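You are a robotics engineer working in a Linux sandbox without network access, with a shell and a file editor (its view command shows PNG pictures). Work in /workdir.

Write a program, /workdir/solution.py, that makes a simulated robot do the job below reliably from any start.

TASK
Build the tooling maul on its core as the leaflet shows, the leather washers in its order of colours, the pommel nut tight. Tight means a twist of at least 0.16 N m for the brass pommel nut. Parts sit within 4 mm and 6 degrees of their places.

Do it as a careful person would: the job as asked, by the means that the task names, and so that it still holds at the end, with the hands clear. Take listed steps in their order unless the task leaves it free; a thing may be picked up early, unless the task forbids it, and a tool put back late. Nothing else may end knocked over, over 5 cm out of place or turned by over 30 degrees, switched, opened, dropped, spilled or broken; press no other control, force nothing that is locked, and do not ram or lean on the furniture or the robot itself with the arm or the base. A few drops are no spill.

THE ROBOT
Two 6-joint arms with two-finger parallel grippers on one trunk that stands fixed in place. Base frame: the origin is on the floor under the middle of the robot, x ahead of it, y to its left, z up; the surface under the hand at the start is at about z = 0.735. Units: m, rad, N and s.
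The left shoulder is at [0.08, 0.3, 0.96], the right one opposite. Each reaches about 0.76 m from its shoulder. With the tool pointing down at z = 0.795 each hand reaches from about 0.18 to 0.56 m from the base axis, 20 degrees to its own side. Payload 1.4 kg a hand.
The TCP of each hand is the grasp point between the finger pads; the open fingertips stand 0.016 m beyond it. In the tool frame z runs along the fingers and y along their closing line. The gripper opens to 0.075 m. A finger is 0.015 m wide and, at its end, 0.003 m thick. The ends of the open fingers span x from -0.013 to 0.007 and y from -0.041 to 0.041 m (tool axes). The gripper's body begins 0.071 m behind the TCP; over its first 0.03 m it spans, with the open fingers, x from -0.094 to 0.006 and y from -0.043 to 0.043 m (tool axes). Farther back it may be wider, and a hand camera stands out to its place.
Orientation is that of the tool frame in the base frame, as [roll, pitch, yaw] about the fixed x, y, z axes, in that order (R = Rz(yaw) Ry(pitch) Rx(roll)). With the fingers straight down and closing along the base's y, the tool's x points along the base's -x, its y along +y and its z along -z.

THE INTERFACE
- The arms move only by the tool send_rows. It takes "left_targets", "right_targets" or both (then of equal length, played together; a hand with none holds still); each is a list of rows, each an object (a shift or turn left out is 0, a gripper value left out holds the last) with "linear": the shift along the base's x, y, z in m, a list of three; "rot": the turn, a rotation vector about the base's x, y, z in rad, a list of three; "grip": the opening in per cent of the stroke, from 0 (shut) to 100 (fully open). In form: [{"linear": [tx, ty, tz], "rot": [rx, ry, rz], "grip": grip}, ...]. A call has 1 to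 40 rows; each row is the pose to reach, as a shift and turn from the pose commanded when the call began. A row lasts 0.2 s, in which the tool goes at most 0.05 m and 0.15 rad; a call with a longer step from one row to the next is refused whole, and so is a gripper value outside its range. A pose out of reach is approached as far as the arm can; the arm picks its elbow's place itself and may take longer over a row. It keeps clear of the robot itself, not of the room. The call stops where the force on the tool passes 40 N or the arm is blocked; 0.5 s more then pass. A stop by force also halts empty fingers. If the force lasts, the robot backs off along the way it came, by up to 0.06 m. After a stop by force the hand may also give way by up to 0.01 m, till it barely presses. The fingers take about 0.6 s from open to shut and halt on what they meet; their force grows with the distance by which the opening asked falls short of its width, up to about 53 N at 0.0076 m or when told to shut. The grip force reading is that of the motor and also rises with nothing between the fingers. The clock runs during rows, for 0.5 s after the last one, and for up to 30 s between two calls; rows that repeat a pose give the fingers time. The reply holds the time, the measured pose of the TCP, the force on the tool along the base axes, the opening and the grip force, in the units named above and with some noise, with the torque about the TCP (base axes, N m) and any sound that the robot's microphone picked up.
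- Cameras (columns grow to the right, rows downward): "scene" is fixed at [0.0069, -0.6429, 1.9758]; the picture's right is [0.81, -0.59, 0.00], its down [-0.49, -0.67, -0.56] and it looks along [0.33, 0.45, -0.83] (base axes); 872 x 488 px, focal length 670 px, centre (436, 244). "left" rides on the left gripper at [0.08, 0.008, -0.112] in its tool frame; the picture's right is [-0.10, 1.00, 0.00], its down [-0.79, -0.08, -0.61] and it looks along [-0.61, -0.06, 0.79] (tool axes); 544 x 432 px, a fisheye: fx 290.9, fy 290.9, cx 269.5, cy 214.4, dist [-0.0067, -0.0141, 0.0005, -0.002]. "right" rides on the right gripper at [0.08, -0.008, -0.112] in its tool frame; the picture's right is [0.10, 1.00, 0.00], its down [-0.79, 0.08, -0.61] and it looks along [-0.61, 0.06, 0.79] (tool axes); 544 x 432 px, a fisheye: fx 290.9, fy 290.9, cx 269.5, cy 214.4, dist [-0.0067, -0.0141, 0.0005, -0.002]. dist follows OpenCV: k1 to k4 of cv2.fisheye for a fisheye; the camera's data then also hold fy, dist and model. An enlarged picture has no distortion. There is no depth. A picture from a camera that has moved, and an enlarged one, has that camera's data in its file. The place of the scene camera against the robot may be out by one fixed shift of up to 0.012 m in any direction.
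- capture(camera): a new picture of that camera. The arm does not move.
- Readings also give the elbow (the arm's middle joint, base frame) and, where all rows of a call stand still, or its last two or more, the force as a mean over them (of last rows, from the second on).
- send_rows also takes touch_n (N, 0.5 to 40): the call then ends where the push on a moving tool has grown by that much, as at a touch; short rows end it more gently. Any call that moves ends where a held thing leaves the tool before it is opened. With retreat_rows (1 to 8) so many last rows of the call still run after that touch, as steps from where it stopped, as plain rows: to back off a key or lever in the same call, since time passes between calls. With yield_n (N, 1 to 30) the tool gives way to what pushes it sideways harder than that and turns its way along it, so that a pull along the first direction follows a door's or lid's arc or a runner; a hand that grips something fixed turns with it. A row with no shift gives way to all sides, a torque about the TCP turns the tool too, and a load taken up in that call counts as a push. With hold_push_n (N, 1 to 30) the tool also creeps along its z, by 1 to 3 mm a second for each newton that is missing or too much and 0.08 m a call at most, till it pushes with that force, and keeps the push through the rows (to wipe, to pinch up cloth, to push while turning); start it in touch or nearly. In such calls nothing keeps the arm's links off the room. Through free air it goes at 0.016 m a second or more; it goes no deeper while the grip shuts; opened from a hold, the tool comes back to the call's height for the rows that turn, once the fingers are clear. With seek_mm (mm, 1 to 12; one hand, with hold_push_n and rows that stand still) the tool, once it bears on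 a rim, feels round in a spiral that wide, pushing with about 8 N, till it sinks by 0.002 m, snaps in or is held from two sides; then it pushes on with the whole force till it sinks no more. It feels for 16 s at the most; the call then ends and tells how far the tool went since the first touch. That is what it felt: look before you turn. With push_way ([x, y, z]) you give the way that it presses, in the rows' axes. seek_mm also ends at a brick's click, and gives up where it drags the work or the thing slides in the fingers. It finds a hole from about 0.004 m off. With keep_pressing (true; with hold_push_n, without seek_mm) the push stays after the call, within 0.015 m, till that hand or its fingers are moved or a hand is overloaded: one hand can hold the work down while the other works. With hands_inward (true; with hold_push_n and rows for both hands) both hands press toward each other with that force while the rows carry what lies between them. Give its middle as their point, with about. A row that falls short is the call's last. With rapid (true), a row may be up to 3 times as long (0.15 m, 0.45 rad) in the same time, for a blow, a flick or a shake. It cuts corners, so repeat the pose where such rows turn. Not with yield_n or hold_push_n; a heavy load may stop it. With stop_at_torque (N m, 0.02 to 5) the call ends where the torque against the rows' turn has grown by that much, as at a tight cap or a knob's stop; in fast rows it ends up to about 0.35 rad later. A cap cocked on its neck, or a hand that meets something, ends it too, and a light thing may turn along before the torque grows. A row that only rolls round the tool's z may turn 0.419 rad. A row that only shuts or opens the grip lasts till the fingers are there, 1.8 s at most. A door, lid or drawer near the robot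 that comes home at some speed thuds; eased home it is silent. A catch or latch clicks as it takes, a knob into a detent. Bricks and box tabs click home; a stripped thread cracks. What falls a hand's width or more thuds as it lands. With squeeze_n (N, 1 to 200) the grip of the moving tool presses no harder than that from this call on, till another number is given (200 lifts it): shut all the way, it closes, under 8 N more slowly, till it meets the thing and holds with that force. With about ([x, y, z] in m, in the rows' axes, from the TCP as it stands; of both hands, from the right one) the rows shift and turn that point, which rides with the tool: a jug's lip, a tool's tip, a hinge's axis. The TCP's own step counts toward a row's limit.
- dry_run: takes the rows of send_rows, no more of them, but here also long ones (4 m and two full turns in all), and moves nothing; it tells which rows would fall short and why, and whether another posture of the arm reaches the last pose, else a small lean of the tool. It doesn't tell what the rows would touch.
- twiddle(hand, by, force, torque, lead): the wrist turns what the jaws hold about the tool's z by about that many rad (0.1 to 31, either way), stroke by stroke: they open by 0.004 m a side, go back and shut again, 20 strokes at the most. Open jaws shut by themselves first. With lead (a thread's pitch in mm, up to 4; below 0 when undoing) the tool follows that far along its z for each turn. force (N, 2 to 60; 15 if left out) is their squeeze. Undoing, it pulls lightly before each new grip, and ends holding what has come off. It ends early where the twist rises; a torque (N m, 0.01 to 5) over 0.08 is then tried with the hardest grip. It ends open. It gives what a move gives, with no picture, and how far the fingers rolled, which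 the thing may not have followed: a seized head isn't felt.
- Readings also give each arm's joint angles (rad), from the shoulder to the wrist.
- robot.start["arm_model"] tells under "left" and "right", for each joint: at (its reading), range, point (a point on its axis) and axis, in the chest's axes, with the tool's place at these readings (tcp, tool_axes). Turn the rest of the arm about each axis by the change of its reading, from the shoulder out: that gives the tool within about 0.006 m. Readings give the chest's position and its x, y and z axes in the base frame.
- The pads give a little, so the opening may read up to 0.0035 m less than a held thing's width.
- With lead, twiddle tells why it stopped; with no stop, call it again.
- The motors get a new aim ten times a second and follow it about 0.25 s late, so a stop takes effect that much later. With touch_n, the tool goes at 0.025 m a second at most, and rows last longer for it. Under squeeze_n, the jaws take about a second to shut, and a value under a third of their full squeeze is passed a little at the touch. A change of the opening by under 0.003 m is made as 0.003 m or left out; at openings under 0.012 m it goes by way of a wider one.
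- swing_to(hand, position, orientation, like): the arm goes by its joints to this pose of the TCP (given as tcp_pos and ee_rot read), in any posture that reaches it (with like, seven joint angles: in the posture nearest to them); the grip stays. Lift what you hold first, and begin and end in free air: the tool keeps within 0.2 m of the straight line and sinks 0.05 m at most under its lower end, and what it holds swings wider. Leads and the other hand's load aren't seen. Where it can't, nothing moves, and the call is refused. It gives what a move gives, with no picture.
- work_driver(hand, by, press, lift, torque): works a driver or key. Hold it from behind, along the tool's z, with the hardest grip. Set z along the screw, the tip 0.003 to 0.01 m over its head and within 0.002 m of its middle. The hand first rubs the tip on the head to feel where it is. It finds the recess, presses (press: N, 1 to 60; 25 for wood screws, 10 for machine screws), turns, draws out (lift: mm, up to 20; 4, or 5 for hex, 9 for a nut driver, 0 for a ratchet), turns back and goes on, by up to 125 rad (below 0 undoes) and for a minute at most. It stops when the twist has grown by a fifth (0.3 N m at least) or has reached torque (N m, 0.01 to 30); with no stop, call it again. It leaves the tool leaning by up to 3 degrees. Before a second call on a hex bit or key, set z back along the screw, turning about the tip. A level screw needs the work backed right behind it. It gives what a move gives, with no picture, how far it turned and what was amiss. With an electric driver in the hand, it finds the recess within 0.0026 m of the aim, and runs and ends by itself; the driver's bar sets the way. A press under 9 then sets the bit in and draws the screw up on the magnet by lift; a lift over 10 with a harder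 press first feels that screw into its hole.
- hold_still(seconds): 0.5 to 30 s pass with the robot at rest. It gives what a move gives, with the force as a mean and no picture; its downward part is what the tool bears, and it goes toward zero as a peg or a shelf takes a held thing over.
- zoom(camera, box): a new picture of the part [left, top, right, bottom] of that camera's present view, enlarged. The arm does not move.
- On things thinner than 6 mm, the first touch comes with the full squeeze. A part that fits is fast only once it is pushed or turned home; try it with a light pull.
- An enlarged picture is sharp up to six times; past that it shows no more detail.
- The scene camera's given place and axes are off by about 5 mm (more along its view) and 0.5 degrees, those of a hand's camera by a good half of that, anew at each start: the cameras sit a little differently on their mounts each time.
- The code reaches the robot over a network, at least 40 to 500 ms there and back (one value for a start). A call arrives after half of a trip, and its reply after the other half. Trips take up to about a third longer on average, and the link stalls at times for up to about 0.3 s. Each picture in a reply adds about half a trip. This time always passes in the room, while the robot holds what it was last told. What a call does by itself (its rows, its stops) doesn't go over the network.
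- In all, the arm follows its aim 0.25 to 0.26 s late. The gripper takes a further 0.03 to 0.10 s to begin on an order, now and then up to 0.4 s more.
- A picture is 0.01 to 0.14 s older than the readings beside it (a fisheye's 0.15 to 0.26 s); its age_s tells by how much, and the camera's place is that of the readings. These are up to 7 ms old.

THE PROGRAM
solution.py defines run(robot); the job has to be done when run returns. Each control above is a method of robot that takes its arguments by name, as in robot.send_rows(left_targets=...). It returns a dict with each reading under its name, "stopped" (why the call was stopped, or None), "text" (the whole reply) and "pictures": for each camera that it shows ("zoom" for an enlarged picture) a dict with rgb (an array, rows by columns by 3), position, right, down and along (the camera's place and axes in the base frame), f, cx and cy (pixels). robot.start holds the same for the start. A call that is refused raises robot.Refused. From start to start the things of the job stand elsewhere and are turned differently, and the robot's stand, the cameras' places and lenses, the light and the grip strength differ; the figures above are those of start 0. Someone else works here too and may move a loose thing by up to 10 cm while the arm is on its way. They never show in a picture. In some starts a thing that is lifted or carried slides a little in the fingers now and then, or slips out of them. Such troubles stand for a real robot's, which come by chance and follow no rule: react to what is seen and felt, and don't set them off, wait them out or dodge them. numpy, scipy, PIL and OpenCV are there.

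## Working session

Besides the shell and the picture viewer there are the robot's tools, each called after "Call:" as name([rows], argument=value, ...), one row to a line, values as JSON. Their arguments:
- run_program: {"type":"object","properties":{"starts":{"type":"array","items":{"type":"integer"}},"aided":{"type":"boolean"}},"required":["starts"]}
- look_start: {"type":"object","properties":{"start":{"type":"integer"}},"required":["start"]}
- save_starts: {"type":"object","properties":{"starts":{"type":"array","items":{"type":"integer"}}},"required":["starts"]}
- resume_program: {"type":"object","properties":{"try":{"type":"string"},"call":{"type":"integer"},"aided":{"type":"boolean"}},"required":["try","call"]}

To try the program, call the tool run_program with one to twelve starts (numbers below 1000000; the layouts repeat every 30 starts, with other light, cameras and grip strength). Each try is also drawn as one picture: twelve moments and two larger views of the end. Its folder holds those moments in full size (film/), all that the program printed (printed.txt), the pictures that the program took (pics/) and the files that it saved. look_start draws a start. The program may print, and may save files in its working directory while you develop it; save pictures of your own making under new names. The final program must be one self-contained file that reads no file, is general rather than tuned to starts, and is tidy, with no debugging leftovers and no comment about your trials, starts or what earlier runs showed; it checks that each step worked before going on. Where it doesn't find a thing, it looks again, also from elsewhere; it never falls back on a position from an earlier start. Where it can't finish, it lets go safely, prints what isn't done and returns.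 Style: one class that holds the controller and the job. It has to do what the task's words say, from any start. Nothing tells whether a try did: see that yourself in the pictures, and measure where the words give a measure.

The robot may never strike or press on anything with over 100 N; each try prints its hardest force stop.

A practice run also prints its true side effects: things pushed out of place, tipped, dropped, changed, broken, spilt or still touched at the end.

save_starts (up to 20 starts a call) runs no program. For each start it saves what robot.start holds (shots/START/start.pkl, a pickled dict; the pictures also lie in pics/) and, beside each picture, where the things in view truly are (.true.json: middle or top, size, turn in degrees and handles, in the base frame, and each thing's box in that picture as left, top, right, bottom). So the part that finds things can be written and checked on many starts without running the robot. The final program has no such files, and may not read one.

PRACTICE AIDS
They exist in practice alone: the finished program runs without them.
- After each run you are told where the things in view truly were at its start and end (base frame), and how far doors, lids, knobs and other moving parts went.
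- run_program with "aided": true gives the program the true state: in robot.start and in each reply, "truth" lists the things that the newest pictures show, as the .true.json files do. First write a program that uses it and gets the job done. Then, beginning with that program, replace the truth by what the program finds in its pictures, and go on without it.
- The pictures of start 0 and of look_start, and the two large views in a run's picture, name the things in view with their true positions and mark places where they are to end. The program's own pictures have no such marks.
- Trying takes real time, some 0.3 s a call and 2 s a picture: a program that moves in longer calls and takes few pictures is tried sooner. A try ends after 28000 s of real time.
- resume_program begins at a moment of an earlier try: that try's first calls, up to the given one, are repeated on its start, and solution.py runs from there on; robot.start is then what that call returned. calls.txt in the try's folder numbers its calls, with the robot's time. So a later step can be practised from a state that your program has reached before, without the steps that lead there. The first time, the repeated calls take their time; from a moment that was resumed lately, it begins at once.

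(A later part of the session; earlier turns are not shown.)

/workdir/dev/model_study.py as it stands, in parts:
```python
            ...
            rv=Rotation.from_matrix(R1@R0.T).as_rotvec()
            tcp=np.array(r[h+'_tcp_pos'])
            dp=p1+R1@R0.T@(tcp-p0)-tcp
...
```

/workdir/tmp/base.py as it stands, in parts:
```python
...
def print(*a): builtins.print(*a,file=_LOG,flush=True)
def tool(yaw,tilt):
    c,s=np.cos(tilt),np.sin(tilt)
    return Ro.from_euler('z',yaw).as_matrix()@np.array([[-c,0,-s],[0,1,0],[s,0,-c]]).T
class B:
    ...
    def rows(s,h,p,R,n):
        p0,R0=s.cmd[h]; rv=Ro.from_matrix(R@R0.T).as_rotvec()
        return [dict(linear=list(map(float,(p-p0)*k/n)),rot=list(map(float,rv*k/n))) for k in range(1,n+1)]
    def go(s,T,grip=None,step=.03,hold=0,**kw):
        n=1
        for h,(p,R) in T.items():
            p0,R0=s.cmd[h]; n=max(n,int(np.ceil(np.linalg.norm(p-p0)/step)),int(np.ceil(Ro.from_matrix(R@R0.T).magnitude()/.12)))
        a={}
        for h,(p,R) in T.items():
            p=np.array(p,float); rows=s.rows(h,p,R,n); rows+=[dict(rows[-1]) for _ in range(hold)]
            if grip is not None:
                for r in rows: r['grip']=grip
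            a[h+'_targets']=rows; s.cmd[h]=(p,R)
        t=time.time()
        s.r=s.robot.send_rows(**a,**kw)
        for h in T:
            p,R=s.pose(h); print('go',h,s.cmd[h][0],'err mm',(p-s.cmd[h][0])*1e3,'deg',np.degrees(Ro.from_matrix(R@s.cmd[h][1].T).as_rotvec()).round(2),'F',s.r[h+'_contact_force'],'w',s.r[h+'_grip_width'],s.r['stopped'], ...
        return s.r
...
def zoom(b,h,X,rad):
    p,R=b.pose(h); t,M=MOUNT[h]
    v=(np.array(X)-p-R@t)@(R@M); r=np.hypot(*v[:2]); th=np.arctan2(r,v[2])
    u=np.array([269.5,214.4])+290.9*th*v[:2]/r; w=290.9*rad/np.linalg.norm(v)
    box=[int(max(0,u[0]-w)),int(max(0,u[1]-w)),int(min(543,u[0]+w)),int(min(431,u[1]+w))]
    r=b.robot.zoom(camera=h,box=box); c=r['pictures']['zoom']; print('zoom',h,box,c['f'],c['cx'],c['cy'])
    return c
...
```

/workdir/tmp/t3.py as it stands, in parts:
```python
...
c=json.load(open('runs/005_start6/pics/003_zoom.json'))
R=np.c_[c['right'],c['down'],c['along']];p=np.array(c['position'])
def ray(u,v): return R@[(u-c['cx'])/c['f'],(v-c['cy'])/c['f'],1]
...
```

View /workdir/tmp/z.png

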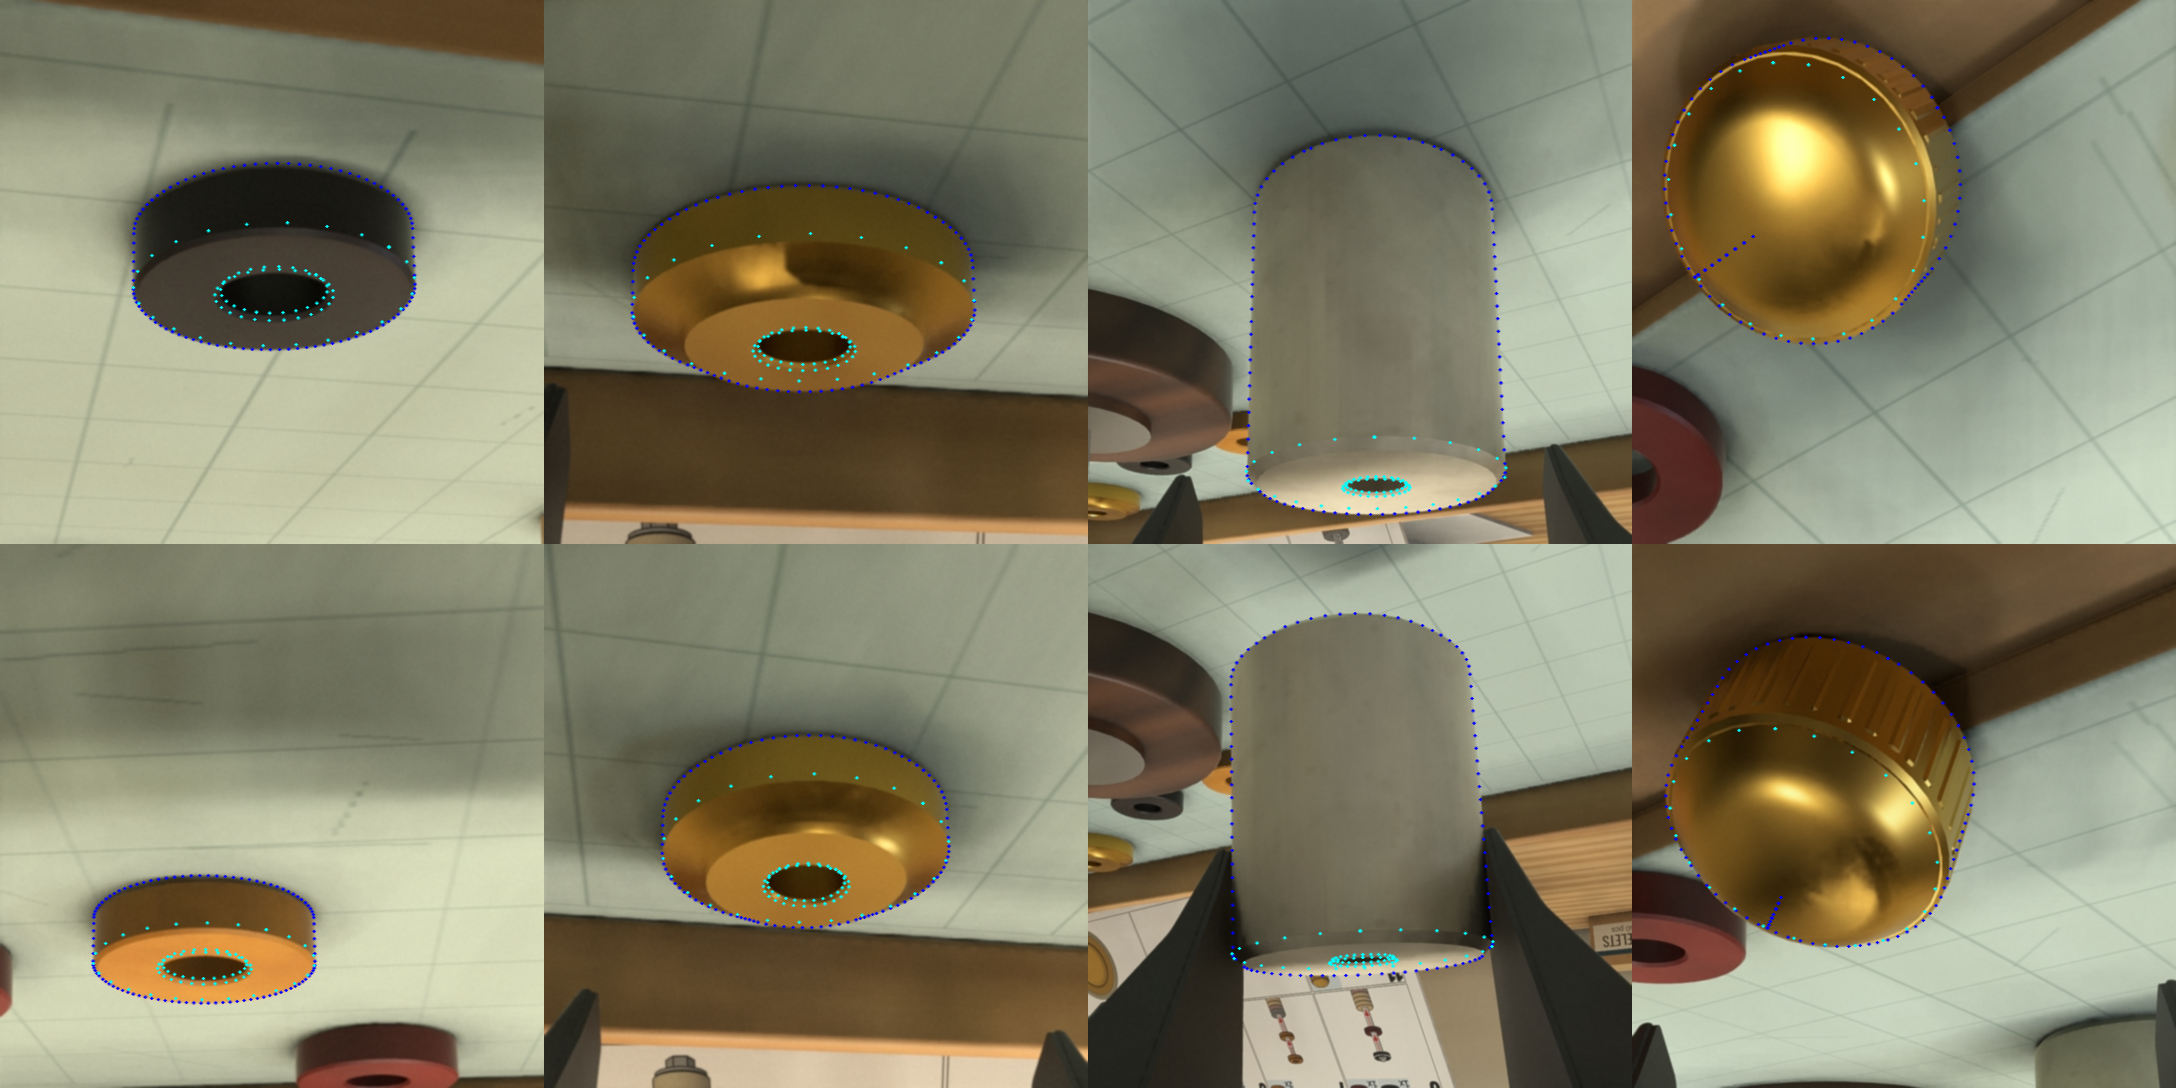

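```bash
cd /workdir; cat > dev/vis.py <<'E'
import numpy as np
import cv2
from types import SimpleNamespace as Rec
from scipy.optimize import least_squares
from scipy.spatial.transform import Rotation

UP = np.array([0.0, 0.0, 1.0])
MAT_Z = 0.744


def shape(profile, creases=(), rings=(), face=None):
    """A turned part, from (radius, height over its middle) pairs in mm."""
    profile = np.array(profile) * 1e-3
    return Rec(profile=profile, creases=np.reshape(creases, (-1, 2)) * 1e-3,
               rings=np.reshape(rings, (-1, 2)) * 1e-3, face=np.array(face) * 1e-3,
               radius=profile[:, 0].max(), foot=-profile[0, 1], top=profile[-1, 1])


SHAPES = {
    "washer": shape([(16.4, -4), (17, -3.4), (17, 3.4), (16.4, 4)], [(17, 3.4)], [(6.5, 3.4)], (9, 15, 4)),
    "guard": shape([(23, -6), (24, -5), (24, 1.8), (16.5, 6)], [(24, 1.8)], [(6.5, 5.4)], (9, 22, 5)),
    "head": shape([(25.2, -33), (27.25, -31), (27.25, 31), (25.2, 33)], [(27.25, 31)], [(6.5, 32.4)], (10, 23, 33)),
    "nut": shape([(17.2, -10), (18, -9.2), (18, 5.9), (16.8, 7.3), (10, 10.3), (4, 11.6)], face=(2, 15, 9)),
    "stand": shape([(51, -11), (51, 9.5), (49.5, 11)], rings=[(25, 14)], face=(30, 46, 11)),
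}


def unit(v):
    return v / np.linalg.norm(v, axis=-1, keepdims=True)


def turn(rotvec):
    return Rotation.from_rotvec(rotvec).as_matrix()


def rotvec(R):
    return Rotation.from_matrix(R).as_rotvec()


def angle(a, b):
    return np.arccos(np.clip(unit(a) @ unit(b), -1, 1))


def circle(centre, axis, radius, n):
    side = unit(np.cross(axis, [0.8, 0.6, 0.1]))
    t = np.linspace(0, 2 * np.pi, n, endpoint=False)[:, None]
    return centre + radius * (np.cos(t) * side + np.sin(t) * np.cross(axis, side))


def view_of(picture):
    """A picture with its lens, at the place that the readings give."""
    axes = np.c_[picture["right"], picture["down"], picture["along"]]
    return Rec(img=cv2.GaussianBlur(picture["rgb"].astype(np.float32), (0, 0), 0.7),
               pos=np.array(picture["position"], float), R=turn(rotvec(axes)),
               f=picture["f"], c=np.array([picture["cx"], picture["cy"]]),
               dist=picture["dist"] if picture.get("model") == "fisheye" else None)


def project(view, X):
    q = (X - view.pos) @ view.R
    if view.dist is None:
        return view.c + view.f * q[..., :2] / np.maximum(q[..., 2:], 1e-3)
    r = np.linalg.norm(q[..., :2], axis=-1, keepdims=True) + 1e-12
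    t = np.minimum(np.arctan2(r, q[..., 2:]), 1.5)
    return view.c + view.f * t * np.polyval([*view.dist[::-1], 1], t * t) * q[..., :2] / r


def inside(view, uv, border=2):
    size = np.array(view.img.shape[1::-1])
    return ((uv > border) & (uv < size - border)).all(-1)


def sample(view, uv):
    grid = (uv.reshape(len(uv), -1, 2) - 0.5).astype(np.float32)
    values = cv2.remap(view.img, grid, None, cv2.INTER_LINEAR, borderMode=cv2.BORDER_REPLICATE)
    return values.reshape(*uv.shape[:-1], 3)


def outline(form, centre, axis, eye, n):
    """About n points on a turned part's silhouette and visible rims, and the edges' directions."""
    height = (eye - centre) @ axis
    out = eye - centre - height * axis
    rho = np.linalg.norm(out) + 1e-9
    ex = out / rho
    ey = np.cross(axis, ex)
    prof = form.profile
    step = np.diff(prof, axis=0)
    facing = np.arccos(np.clip((prof[:-1, 0] + step[:, 0] * (height - prof[:-1, 1]) / step[:, 1]) / rho, -1, 1))
    facing = np.r_[np.pi * (height < prof[0, 1]), facing, np.pi * (height > prof[-1, 1])]
    keys = np.c_[np.repeat(prof, 2, axis=0), np.repeat(facing, 2)[1:-1]]
    pieces = [(a, b) for a, b in zip(keys, keys[1:]) if a[2] != b[2] or 0 < a[2] < np.pi]
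    if height - form.top > 0.1 * rho:
        pieces += [([r, z, 0], [r, z, np.arccos(min(r / rho, 1))]) for r, z in form.creases]
        pieces += [([r, z, 0], [r, z, np.pi]) for r, z in form.rings]
    first, last = np.array(pieces).transpose(1, 0, 2)
    span = last - first
    ends = np.cumsum(np.linalg.norm(span * np.c_[np.ones((len(span), 2)), first[:, 0]], axis=1))
    where = np.interp((np.arange(n // 2) + 0.5) / (n // 2) * ends[-1], np.r_[0, ends], np.arange(len(ends) + 1))
    i = where.astype(int)
    r, z, t = np.tile(first[i] + span[i] * (where - i)[:, None], (2, 1)).T[:, :, None]
    dr, dz, dt = np.tile(span[i], (2, 1)).T[:, :, None]
    hand = np.repeat([1, -1], n // 2)[:, None]
    radial = np.cos(t) * ex + hand * np.sin(t) * ey
    round_ = hand * np.cos(t) * ey - np.sin(t) * ex
    return centre + z * axis + r * radial, unit(dz * axis + dr * radial + r * dt * round_)


def find_edges(view, points, tangents, reach):
    """The three strongest edges across each point: pixel, normal, offsets and strengths."""
    uv = project(view, points)
    along = unit(project(view, points + 1e-5 * tangents) - uv + 1e-12)
    normal = along[:, ::-1] * [1, -1]
    k = np.arange(-reach - 2.0, reach + 3)
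    grid = uv[:, None, None] + k[:, None, None] * normal[:, None, None] + np.c_[[-1, 0, 1]] * along[:, None, None]
    tone = np.sqrt(sample(view, grid).mean(2) + 8)
    slope = np.linalg.norm(tone[:, 2:] - tone[:, :-2], axis=2)
    mid = slope[:, 1:-1]
    peaks = np.where((mid >= slope[:, 2:]) & (mid > slope[:, :-2]), mid, 0)
    i = np.argsort(-peaks, axis=1)[:, :3]
    row = np.arange(len(uv))[:, None]
    a, b, c = slope[row, i], slope[row, i + 1], slope[row, i + 2]
    offset = k[i + 2] + np.clip(0.5 * (a - c) / np.minimum(a - 2 * b + c, -1e-6), -0.5, 0.5)
    return uv, normal, offset, peaks[row, i] * inside(view, uv)[:, None]


def snap(view, points, tangents, moves, slack, reach):
    """The mix of the given small moves of the points that best lays them on edges, and the share that fits."""
    uv, normal, offset, strength = find_edges(view, points, tangents, reach)
    J = np.array([((project(view, points + 1e-6 * m) - uv) * normal).sum(1) * 1e6 for m in moves]).T
    scale = max(reach / 4, 0.75)
    damping = np.diag((2 * scale / np.array(slack)) ** 2)
    x, row = np.zeros(len(moves)), np.arange(len(points))
    for _ in range(6):
        weight = np.minimum(strength, 1) / (1 + ((offset - (J @ x)[:, None]) / scale) ** 2) ** 2
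        best = weight.argmax(1)
        weight = weight[row, best]
        x = np.linalg.solve(J.T @ (weight[:, None] * J) + damping, J.T @ (weight * offset[row, best]))
    return x, weight.mean()


def fit_part(view, form, centre, axis, doubt, tilts=True, n=96):
    """Refines a part's pose, known to about doubt (m), by its edges."""
    reach = max(doubt * view.f / np.linalg.norm(centre - view.pos), 3)
    while True:
        points, tangents = outline(form, centre, axis, view.pos, n)
        a = unit(np.cross(axis, [0.8, 0.6, 0.1]))
        tilt_axes = np.array([a, np.cross(axis, a)])[:2 * tilts]
        moves = [*np.eye(3), *(np.cross(w, points - centre) for w in tilt_axes)]
        x, score = snap(view, points, tangents, moves, [0.01] * 3 + [0.15] * len(tilt_axes), max(int(reach), 3))
        centre, axis = centre + x[:3], turn(x[3:] @ tilt_axes) @ axis
        if reach < 3:
            return Rec(centre=centre, axis=axis, score=score)
        reach *= 0.65


def face_colours(view, form, centre, axis):
    inner, outer, z = form.face
    points = np.array([circle(centre + z * axis, axis, r, 24) for r in np.linspace(inner, outer, 4)])
    return sample(view, project(view, points)).reshape(-1, 3)


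def ring_peaks(view, z, radii, low, high, count, cell=0.0015):
    """Places in the level plane at height z, between two corners, where circles of these radii show."""
    xs, ys = np.arange(low[0], high[0], cell), np.arange(low[1], high[1], cell)
    plane = np.dstack([*np.meshgrid(xs, ys, indexing="ij"), np.full((len(xs), len(ys)), z)])
    uv = project(view, plane)
    tone = cv2.GaussianBlur(np.sqrt(sample(view, uv) + 8), (0, 0), 0.7)
    gx, gy = (cv2.Sobel(tone, -1, *d, scale=0.25) for d in ((0, 1), (1, 0)))
    weight = inside(view, uv) / ((gx * gx + gy * gy).sum(2) + 1.0)
    n = int(max(radii) * 1.3 / cell) + 2
    kx, ky = np.mgrid[-n:n + 1, -n:n + 1] * cell
    ring = sum(np.exp(-0.5 * ((np.hypot(kx, ky) - r) / (0.0008 + 0.04 * r)) ** 2) for r in radii)
    twice = 2 * np.arctan2(ky, kx)
    answer = (cv2.filter2D((gx * gx - gy * gy).sum(2) * weight, -1, ring * np.cos(twice))
              + cv2.filter2D(2 * (gx * gy).sum(2) * weight, -1, ring * np.sin(twice))) / ring.sum()
    i, j = np.nonzero((answer == cv2.dilate(answer, np.ones((n, n)))) & (answer > 0.12))
    best = np.argsort(-answer[i, j])[:count]
    return plane[i[best], j[best]], answer[i[best], j[best]]
E
cat > dev/dbg.py <<'E'
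from vis import *
import json,pickle
np.set_printoptions(precision=4,suppress=True,linewidth=200)
def draw(v,items,scale=2):
    im=cv2.resize(np.clip(v.img,0,255).astype(np.uint8)[:,:,::-1],None,fx=scale,fy=scale,interpolation=cv2.INTER_CUBIC)
    for P,col in items:
        for u in project(v,np.reshape(P,(-1,3))): cv2.circle(im,tuple(int(a) for a in np.clip(u*scale-.5,-1e4,1e4)*16),16,col,-1,cv2.LINE_AA,4)
    return im
def load(path):
    c=json.load(open(path+'.json')); c['rgb']=cv2.imread(path+'.png')[:,:,::-1]
    return view_of(c)
def ray(v,u):
    d=(np.array(u,float)-v.c)/v.f
    if v.dist is None: return unit(np.concatenate([d,np.ones_like(d[...,:1])],-1))@v.R.T
    r=np.linalg.norm(d,axis=-1,keepdims=True)+1e-12; t=r.copy()
    for _ in range(5): t=r/np.polyval([*v.dist[::-1],1],t*t)
    return np.concatenate([np.sin(t)*d/r,np.cos(t)],-1)@v.R.T
def grid(ims,cols,path='tmp/z.png'):
    H=max(i.shape[0] for i in ims);W=max(i.shape[1] for i in ims)
    ims=[np.pad(i,((0,H-i.shape[0]),(0,W-i.shape[1]),(0,0))) for i in ims]
    ims+=[ims[0]*0]*(-len(ims)%cols)
    cv2.imwrite(path,np.vstack([np.hstack(ims[i:i+cols]) for i in range(0,len(ims),cols)]))
E
cat > dev/det_study.py <<'E'
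import sys,time; sys.path[:0]=['dev','tmp']
from dbg import *
ims=[];rows=[]
for s in range(30):
    d=pickle.load(open(f'shots/{s}/start.pkl','rb')); T=json.load(open(f'shots/{s}/pics/000_scene.true.json'))['things']
    for h in('left','right'):
        v=view_of(d['pictures'][h]); t=time.time()
        B={t['name']+str(i):t for i,t in enumerate(json.load(open(f'shots/{s}/pics/000_{h}.true.json'))['things']) if 'box' in t}
        C,A=ring_peaks(v,.752,(.017,.007),(.15,-.6),(.85,.6),24); t1=time.time()-t; it=[]
        for c,a in zip(C,A):
            f=fit_part(v,SHAPES['washer'],c-.004*UP,UP,.006,n=64)
            u=project(v,f.centre); nm='-'
            for k,t in B.items():
                if np.hypot(u[0]-(t['box'][0]+t['box'][2])/2,u[1]-(t['box'][1]+t['box'][3])/2)<5: nm=t['name'].split()[0]
            col=np.median(face_colours(v,SHAPES['washer'],f.centre,f.axis),0)
            rows.append((s,h,nm,a,f.score,np.degrees(angle(f.axis,UP)),f.centre[2],*col,np.linalg.norm(f.centre-v.pos)))
            if f.score>.4: it.append((outline(SHAPES['washer'],f.centre,f.axis,v.pos,40)[0],(0,255,0) if f.score>.6 else (0,0,255)))
        if s in(0,3,24): ims.append(draw(v,it,1.2))
grid(ims,3); pickle.dump(rows,open('tmp/rows.pkl','wb')); print(t1)
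for nm in('tan','black','burgundy','brass','cream','-'):
    R=np.array([r[3:] for r in rows if r[2]==nm])
    if len(R): print(nm,len(R)); print(np.percentile(np.c_[R[:,:4],np.log(R[:,4]/R[:,5]),np.log(R[:,5]/R[:,6]),R[:,5]],[0,5,50,95,100],axis=0).round(2))
E
time python3 dev/det_study.py
```

```text
0.1019279956817627
tan 294
[[  0.2    0.18   0.17   0.73   0.13   0.2   48.51]
 [  0.29   0.37   0.8    0.74   0.26   0.49  84.29]
 [  0.67   0.75   2.83   0.75   0.38   0.75 119.04]
 [  0.77   0.89   7.01   0.75   0.44   0.9  149.53]
 [  0.8    0.92  14.24   0.75   0.48   1.07 159.79]]
black 110
[[  0.24   0.17   0.14   0.73  -0.08  -0.01  29.93]
 [  0.38   0.29   1.16   0.74  -0.01   0.02  35.34]
 [  0.67   0.62   3.79   0.75   0.08   0.11  50.34]
 [  0.73   0.85  11.14   0.75   0.14   0.18  69.9 ]
 [  0.76   0.87  14.98   0.75   0.19   0.23 109.54]]
burgundy 110
[[  0.24   0.16   0.55   0.74   0.16  -0.    33.91]
 [  0.38   0.35   0.99   0.74   0.45   0.04  38.17]
 [  0.66   0.74   3.12   0.75   0.63   0.13  55.93]
 [  0.75   0.88   8.79   0.75   0.76   0.21  77.  ]
 [  0.79   0.91  12.54   0.76   0.94   0.27 100.63]]
brass 35
[[  0.2    0.28   0.35   0.74   0.     0.07  63.51]
 [  0.32   0.37   0.61   0.74   0.18   0.61  91.65]
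 [  0.49   0.49   2.97   0.75   0.27   0.82 108.93]
 [  0.83   0.78   8.36   0.76   0.32   0.94 197.2 ]
 [  0.92   0.93  11.92   0.76   0.32   0.95 254.01]]
- 891
[[  0.19   0.13   0.35   0.74  -0.11  -0.07  12.03]
 [  0.21   0.2    0.92   0.74  -0.03   0.06  36.7 ]
 [  0.25   0.3    3.57   0.75   0.2    0.21 101.67]
 [  0.65   0.61   8.68   0.75   0.56   1.41 210.25]
 [  0.75   0.9   15.32   0.76   0.79   1.81 253.33]]
real	0m9.841s
user	0m9.423s
sys	0m0.522s
```

View /workdir/tmp/z.png

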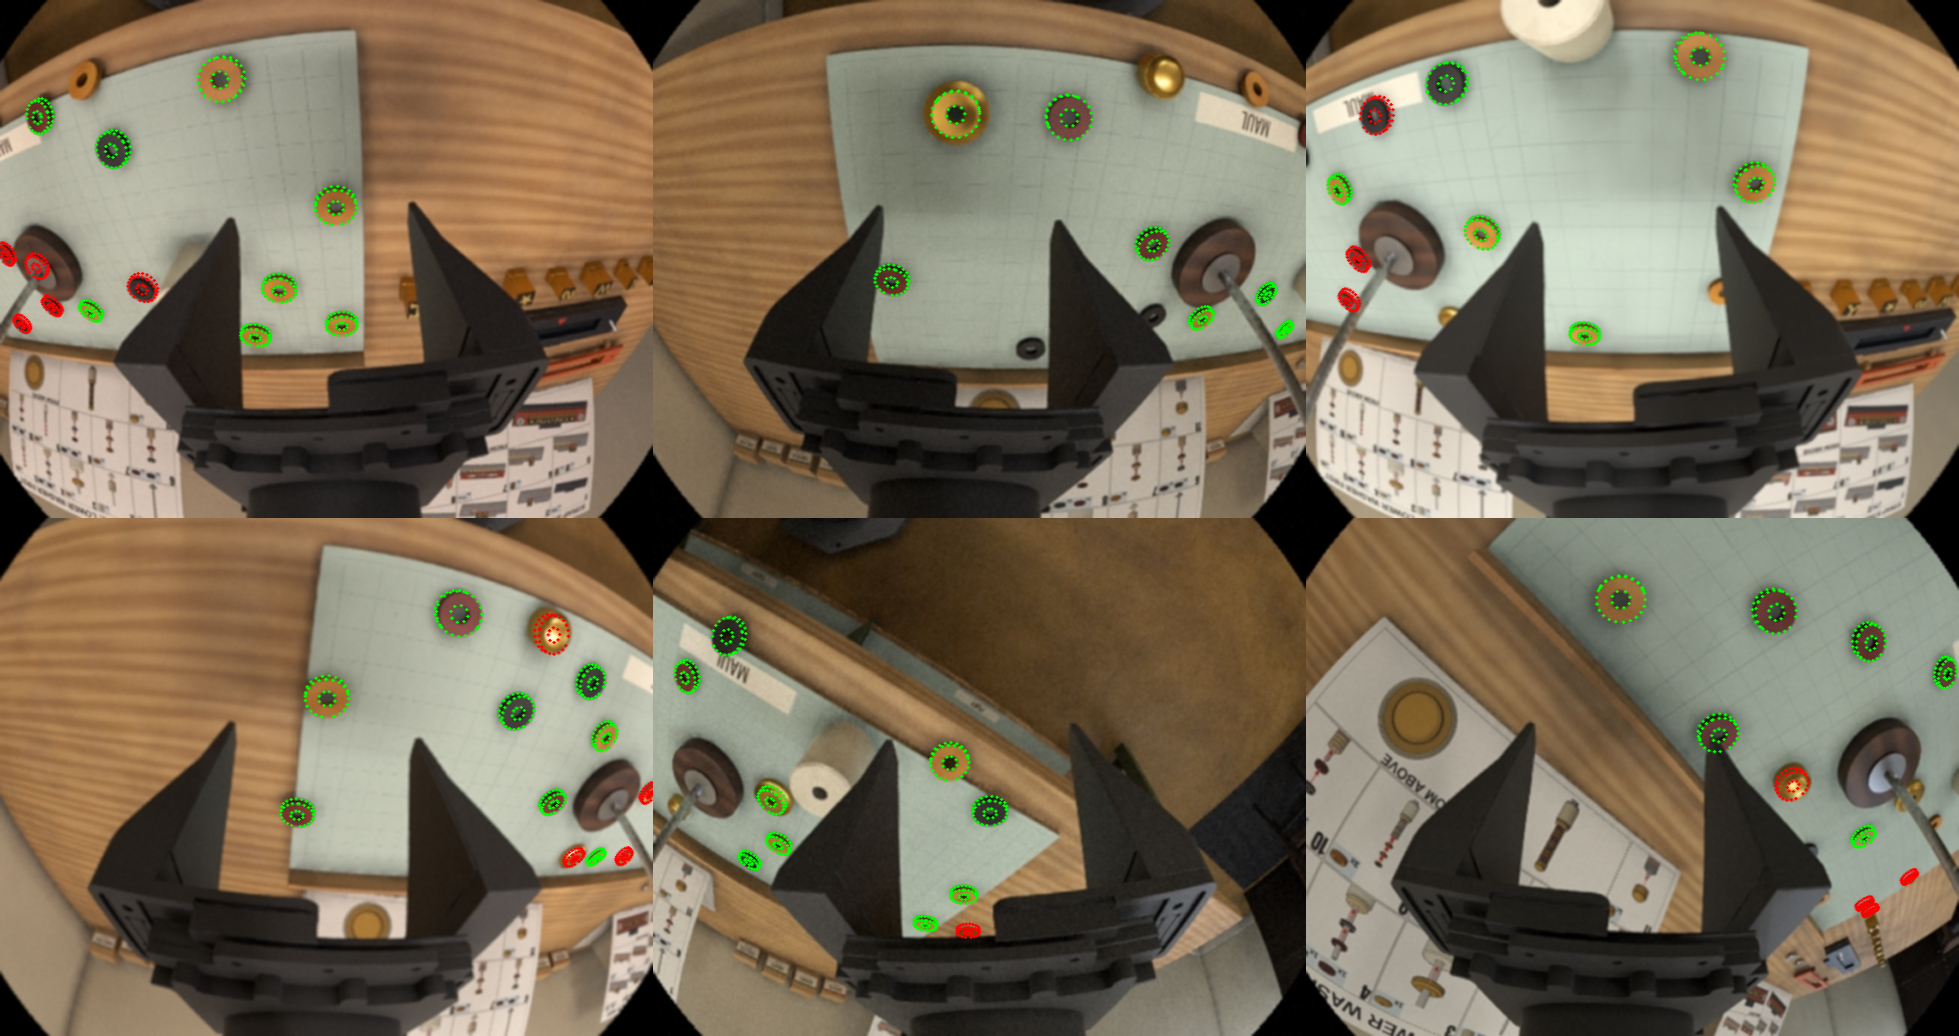

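```bash
cd /workdir; cat > dev/finger_study.py <<'E'
import sys,time; sys.path[:0]=['dev','tmp']
from dbg import *
d=pickle.load(open('shots/6/start.pkl','rb'))
def mount(h):
    v=view_of(d['pictures'][h]); R=Rotation.from_euler('xyz',d[h+'_ee_rot']).as_matrix()
    return R.T@(v.pos-d[h+'_tcp_pos']),R.T@v.R
t,M=mount('right'); print(t,M,*mount('left'),sep='\n')
im=np.full((900,1500,3),255,np.uint8)
for k,X0 in enumerate((.003,.006,.009)):
  for path,w,col in(('runs/007_start6/pics/044_zoom',0,(0,0,255)),('runs/007_start6/pics/008_zoom',.0301,(0,160,0)),('runs/005_start6/pics/008_zoom',.0749,(255,0,0))):
    v=load(path); v.pos=t; v.R=M
    g=v.img.mean(2); m=(g<(95 if w!=.0749 else 80)).astype(np.uint8); m[:200]=0
    n,l=cv2.connectedComponents(cv2.morphologyEx(m,cv2.MORPH_OPEN,np.ones((5,5))))
    m=np.isin(l,[a for a in np.unique(l[-1]) if a]).astype(np.uint8)
    C=np.vstack([c[:,0] for c in cv2.findContours(m,cv2.RETR_EXTERNAL,cv2.CHAIN_APPROX_NONE)[0]])+.5
    r=ray(v,C); P=t+r*((X0-t[0])/r[:,:1])
    if w==0: y0=P[P[:,2].argmax(),1]; print(X0,P[P[:,2].argmax()])
    y=P[:,1]-y0; y=y-np.sign(y)*w/2
    for a,b in zip(y,P[:,2]):
        if abs(a)<.02: cv2.circle(im,(int(250+500*k+a*12000),int(400-b*12000)),1,col,-1)
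  for z in range(-40,31,10): cv2.line(im,(500*k,400-z*12),(500*k+500,400-z*12),(200,200,200)); cv2.putText(im,str(z),(500*k,400-z*12),0,.4,0)
  for y in range(-20,21,5): cv2.line(im,(500*k+250+y*12,0),(500*k+250+y*12,900),(200,200,200))
cv2.imwrite('tmp/z.png',im)
E
python3 dev/finger_study.py
```

```text
[ 0.079  -0.0094 -0.1124]
[[ 0.0991 -0.7867 -0.6093]
 [ 0.9951  0.0782  0.0608]
 [-0.0001 -0.6124  0.7906]]
[ 0.0783  0.0078 -0.1116]
[[-0.097  -0.7882 -0.6077]
 [ 0.9953 -0.0771 -0.0587]
 [-0.0006 -0.6106  0.792 ]]
0.003 [ 0.003  -0.0197  0.0278]
0.006 [ 0.006  -0.0193  0.0223]
0.009 [ 0.009  -0.0189  0.0167]
```

View /workdir/tmp/z.png

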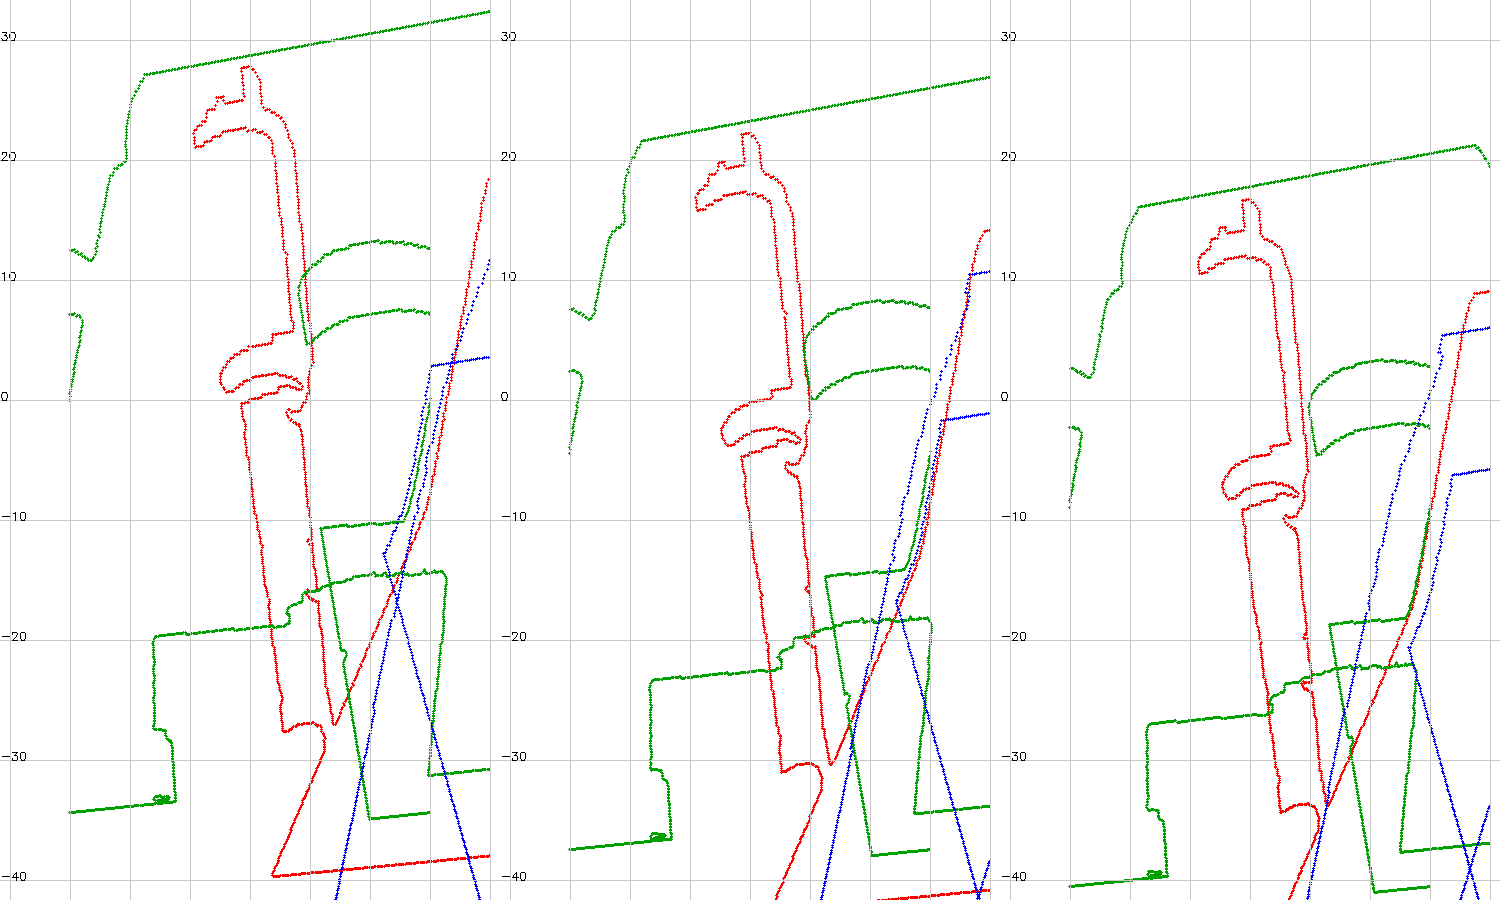

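```bash
cd /workdir
cat tmp/base.py > solution.py; cat >> solution.py <<'E'
def run(robot):
    b=B(robot); D=[]; F=[]
    def rd(h): return {k:v for k,v in b.r.items() if k.startswith(h)}
    def snap():
        for h in('left','right'):
            D.append((h,rd(h),robot.capture(camera=h)['pictures'][h]))
    def both(x,y,z,yaw,t):
        b.go({h:(np.array([x,s*y,z]),tool(s*yaw,t)) for h,s in(('left',1),('right',-1))},hold=2); snap()
    b.r=robot.hold_still(seconds=.5); snap()
    for g in(0,45,100):
        b.go(dict(b.cmd),grip=g,hold=4)
        for h in('left','right'): F.append((h,rd(h),robot.zoom(camera=h,box=[160,120,380,340])['pictures']['zoom']))
    for a in [(.31,.3,.96,0,0),(.33,.25,.96,-1.,.1),(.4,.18,1.04,-.6,.6),(.5,.3,1.,-.3,.55),(.4,.3,.97,0,.45),(.42,.32,.87,.3,.55),(.33,.3,.87,-.6,.5)]:
        both(*a)
    pickle.dump((robot.start['arm_model'],D,F),open('data.pkl','wb'))
E
```

```text
(no output)
```

Call:
run_program(starts=[0,6,22,24])

```text
start 0: the program ran to its end; ended at 26 s after 33 calls; force stops 0; side effects: none; picture: runs/009_start0/film.png
truly, at the start (base frame, m): cream maul head middle [0.519, 0.17, 0.777], turned -71.0 degrees; brass guard middle [0.375, -0.313, 0.75], turned -64.0 degrees; black leather washer middle [0.547, 0.086, 0.748], turned 32.0 degrees; burgundy leather washer middle [0.481, -0.13, 0.748], turned 169.0 degrees; tan leather washer middle [0.553, 0.243, 0.748], turned -18.0 degrees; tan leather washer middle [0.314, -0.053, 0.744], turned -110.0 degrees; tan leather washer middle [0.626, 0.203, 0.748], turned 105.0 degrees; burgundy leather washer middle [0.532, -0.375, 0.748], turned 100.0 degrees; black leather washer middle [0.387, 0.121, 0.748], turned -137.0 degrees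; tan leather washer middle [0.464, 0.304, 0.748], turned 76.0 degrees; tan leather washer middle [0.35, 0.23, 0.748], turned 76.0 degrees; black leather washer middle [0.626, -0.23, 0.748], turned -97.0 degrees; burgundy leather washer middle [0.374, -0.23, 0.748], turned 110.0 degrees; tan leather washer middle [0.611, 0.302, 0.748], turned -100.0 degrees; tan leather washer middle [0.583, -0.018, 0.748], turned -171.0 degrees; tan leather washer middle [0.32, 0.109, 0.746], turned 159.0 degrees
truly, at the end (base frame, m): cream maul head middle [0.519, 0.17, 0.777], turned -71.0 degrees; brass guard middle [0.375, -0.313, 0.75], turned -64.0 degrees; black leather washer middle [0.547, 0.086, 0.748], turned 32.0 degrees; burgundy leather washer middle [0.481, -0.13, 0.748], turned 169.0 degrees; tan leather washer middle [0.553, 0.243, 0.748], turned -18.0 degrees; tan leather washer middle [0.314, -0.053, 0.744], turned -110.0 degrees; tan leather washer middle [0.626, 0.203, 0.748], turned 105.0 degrees; burgundy leather washer middle [0.532, -0.375, 0.748], turned 100.0 degrees; black leather washer middle [0.387, 0.121, 0.748], turned -137.0 degrees; tan leather washer middle [0.464, 0.304, 0.748], turned 76.0 degrees; tan leather washer middle [0.35, 0.23, 0.748], turned 76.0 degrees; black leather washer middle [0.626, -0.23, 0.748], turned -97.0 degrees; burgundy leather washer middle [0.374, -0.23, 0.748], turned 110.0 degrees; tan leather washer middle [0.611, 0.302, 0.748], turned -100.0 degrees; tan leather washer middle [0.583, -0.018, 0.748], turned -171.0 degrees; tan leather washer middle [0.32, 0.109, 0.746], turned 159.0 degrees

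start 6: the program ran to its end; ended at 27 s after 33 calls; force stops 0; side effects: none; picture: runs/009_start6/film.png
truly, at the start (base frame, m): cream maul head middle [0.476, 0.082, 0.777], turned -59.0 degrees; brass guard middle [0.624, -0.181, 0.75], turned 149.0 degrees; black leather washer middle [0.351, -0.134, 0.748], turned -22.0 degrees; burgundy leather washer middle [0.573, -0.381, 0.748], turned 137.0 degrees; tan leather washer middle [0.489, 0.32, 0.748], turned 23.0 degrees; tan leather washer middle [0.548, -0.242, 0.748], turned 158.0 degrees; tan leather washer middle [0.478, -0.123, 0.748], turned -13.0 degrees; burgundy leather washer middle [0.34, -0.289, 0.748], turned -103.0 degrees; black leather washer middle [0.582, -0.086, 0.748], turned 132.0 degrees; tan leather washer middle [0.578, -0.028, 0.748], turned 66.0 degrees; tan leather washer middle [0.48, 0.225, 0.748], turned 163.0 degrees; black leather washer middle [0.363, -0.228, 0.748], turned -142.0 degrees; burgundy leather washer middle [0.637, -0.303, 0.748], turned 179.0 degrees; tan leather washer middle [0.647, 0.232, 0.748], turned 178.0 degrees; tan leather washer middle [0.518, -0.319, 0.748], turned 60.0 degrees; tan leather washer middle [0.353, 0.168, 0.748], turned -48.0 degrees
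truly, at the end (base frame, m): cream maul head middle [0.476, 0.082, 0.777], turned -59.0 degrees; brass guard middle [0.624, -0.181, 0.75], turned 149.0 degrees; black leather washer middle [0.351, -0.134, 0.748], turned -22.0 degrees; burgundy leather washer middle [0.573, -0.381, 0.748], turned 137.0 degrees; tan leather washer middle [0.489, 0.32, 0.748], turned 23.0 degrees; tan leather washer middle [0.548, -0.242, 0.748], turned 158.0 degrees; tan leather washer middle [0.478, -0.123, 0.748], turned -13.0 degrees; burgundy leather washer middle [0.34, -0.289, 0.748], turned -103.0 degrees; black leather washer middle [0.582, -0.086, 0.748], turned 132.0 degrees; tan leather washer middle [0.578, -0.028, 0.748], turned 66.0 degrees; tan leather washer middle [0.48, 0.225, 0.748], turned 163.0 degrees; black leather washer middle [0.363, -0.228, 0.748], turned -142.0 degrees; burgundy leather washer middle [0.637, -0.303, 0.748], turned 179.0 degrees; tan leather washer middle [0.647, 0.232, 0.748], turned 178.0 degrees; tan leather washer middle [0.518, -0.319, 0.748], turned 60.0 degrees; tan leather washer middle [0.353, 0.168, 0.748], turned -48.0 degrees

start 22: the program ran to its end; ended at 33 s after 33 calls; force stops 0; side effects: none; picture: runs/009_start22/film.png
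truly, at the start (base frame, m): cream maul head middle [0.358, 0.215, 0.774], turned -78.0 degrees; brass guard middle [0.496, -0.134, 0.75], turned -73.0 degrees; black leather washer middle [0.542, 0.39, 0.748], turned 115.0 degrees; burgundy leather washer middle [0.508, -0.279, 0.748], turned 163.0 degrees; tan leather washer middle [0.444, 0.115, 0.748], turned 83.0 degrees; tan leather washer middle [0.397, -0.06, 0.748], turned -46.0 degrees; tan leather washer middle [0.636, -0.006, 0.748], turned -48.0 degrees; burgundy leather washer middle [0.668, -0.21, 0.748], turned 101.0 degrees; black leather washer middle [0.677, 0.13, 0.748], turned 127.0 degrees; tan leather washer middle [0.592, 0.144, 0.748], turned 26.0 degrees; tan leather washer middle [0.53, -0.015, 0.748], turned -34.0 degrees; black leather washer middle [0.47, -0.218, 0.748], turned 17.0 degrees; burgundy leather washer middle [0.462, -0.031, 0.748], turned 81.0 degrees; tan leather washer middle [0.472, 0.223, 0.748], turned 7.0 degrees; tan leather washer middle [0.437, -0.28, 0.748], turned 63.0 degrees; tan leather washer middle [0.676, 0.357, 0.748], turned -124.0 degrees
truly, at the end (base frame, m): cream maul head middle [0.358, 0.215, 0.774], turned -78.0 degrees; brass guard middle [0.496, -0.134, 0.75], turned -73.0 degrees; black leather washer middle [0.542, 0.39, 0.748], turned 115.0 degrees; burgundy leather washer middle [0.508, -0.279, 0.748], turned 163.0 degrees; tan leather washer middle [0.444, 0.115, 0.748], turned 83.0 degrees; tan leather washer middle [0.397, -0.06, 0.748], turned -46.0 degrees; tan leather washer middle [0.636, -0.006, 0.748], turned -48.0 degrees; burgundy leather washer middle [0.668, -0.21, 0.748], turned 101.0 degrees; black leather washer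 middle [0.677, 0.13, 0.748], turned 127.0 degrees; tan leather washer middle [0.592, 0.144, 0.748], turned 26.0 degrees; tan leather washer middle [0.53, -0.015, 0.748], turned -34.0 degrees; black leather washer middle [0.47, -0.218, 0.748], turned 17.0 degrees; burgundy leather washer middle [0.462, -0.031, 0.748], turned 81.0 degrees; tan leather washer middle [0.472, 0.223, 0.748], turned 7.0 degrees; tan leather washer middle [0.437, -0.28, 0.748], turned 63.0 degrees; tan leather washer middle [0.676, 0.357, 0.748], turned -124.0 degrees

start 24: the program ran to its end; ended at 25 s after 33 calls; force stops 0; side effects: none; picture: runs/009_start24/film.png
truly, at the start (base frame, m): cream maul head middle [0.461, 0.167, 0.777], turned 61.0 degrees; brass guard middle [0.504, 0.057, 0.75], turned -45.0 degrees; black leather washer middle [0.551, 0.285, 0.748], turned -6.0 degrees; burgundy leather washer middle [0.346, 0.015, 0.748], turned 73.0 degrees; tan leather washer middle [0.576, 0.019, 0.748], turned 61.0 degrees; tan leather washer middle [0.359, -0.31, 0.748], turned -124.0 degrees; tan leather washer middle [0.491, 0.257, 0.745], turned 99.0 degrees; burgundy leather washer middle [0.349, -0.199, 0.748], turned -39.0 degrees; black leather washer middle [0.608, -0.061, 0.748], turned -135.0 degrees; tan leather washer middle [0.761, 0.164, 0.748], turned -16.0 degrees; tan leather washer middle [0.715, 0.025, 0.748], turned 89.0 degrees; black leather washer middle [0.26, -0.295, 0.748], turned 26.0 degrees; burgundy leather washer middle [0.349, -0.105, 0.748], turned -157.0 degrees; tan leather washer middle [0.551, 0.162, 0.748], turned -149.0 degrees; tan leather washer middle [0.181, -0.054, 0.745], turned 75.0 degrees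; tan leather washer middle [0.689, 0.234, 0.748], turned 168.0 degrees
truly, at the end (base frame, m): cream maul head middle [0.461, 0.167, 0.777], turned 61.0 degrees; brass guard middle [0.504, 0.057, 0.75], turned -45.0 degrees; black leather washer middle [0.551, 0.285, 0.748], turned -6.0 degrees; burgundy leather washer middle [0.346, 0.015, 0.748], turned 73.0 degrees; tan leather washer middle [0.576, 0.019, 0.748], turned 61.0 degrees; tan leather washer middle [0.359, -0.31, 0.748], turned -124.0 degrees; tan leather washer middle [0.491, 0.257, 0.745], turned 99.0 degrees; burgundy leather washer middle [0.349, -0.199, 0.748], turned -39.0 degrees; black leather washer middle [0.608, -0.061, 0.748], turned -135.0 degrees; tan leather washer middle [0.761, 0.164, 0.748], turned -16.0 degrees; tan leather washer middle [0.715, 0.025, 0.748], turned 89.0 degrees; black leather washer middle [0.26, -0.295, 0.748], turned 26.0 degrees; burgundy leather washer middle [0.349, -0.105, 0.748], turned -157.0 degrees; tan leather washer middle [0.551, 0.162, 0.748], turned -149.0 degrees; tan leather washer middle [0.181, -0.054, 0.745], turned 75.0 degrees; tan leather washer middle [0.689, 0.234, 0.748], turned 168.0 degrees
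```

```bash
cd /workdir; cat > dev/finger_study.py <<'E'
import sys,time; sys.path[:0]=['dev','tmp']
from dbg import *
am,D,F=pickle.load(open('runs/009_start0/data.pkl','rb'))
ims=[]
for h,r,c in F:
    if h!='right': continue
    v=view_of(c); R=Rotation.from_euler('xyz',r[h+'_ee_rot']).as_matrix(); v.pos=R.T@(v.pos-r[h+'_tcp_pos']); v.R=R.T@v.R
    w=r[h+'_grip_width']; print(w,v.pos)
    # rectified on plane x=.006
    ys=np.arange(-.06,.06,.0001); zs=np.arange(.025,-.04,-.0001)
    P=np.dstack([np.full((len(zs),len(ys)),.006),*np.meshgrid(ys,zs)])
    im=np.clip(255*(sample(v,project(v,P))/255)**.6,0,255).astype(np.uint8)[:,:,::-1].copy()
    for z in range(-30,21,10): cv2.line(im,(0,250-z*10),(1200,250-z*10),(0,0,255)); cv2.putText(im,str(z),(0,250-z*10),0,.4,0)
    for s in(1,-1): cv2.line(im,(int(600+s*w*5000),0),(int(600+s*w*5000),650),(255,0,0))
    ims.append(cv2.resize(im,None,fx=.8,fy=.8))
grid(ims,2)
E
python3 dev/finger_study.py
```

```text
0.0 [ 0.0812 -0.0066 -0.1126]
0.034 [ 0.0814 -0.0065 -0.1124]
0.0751 [ 0.0814 -0.0069 -0.1123]
```

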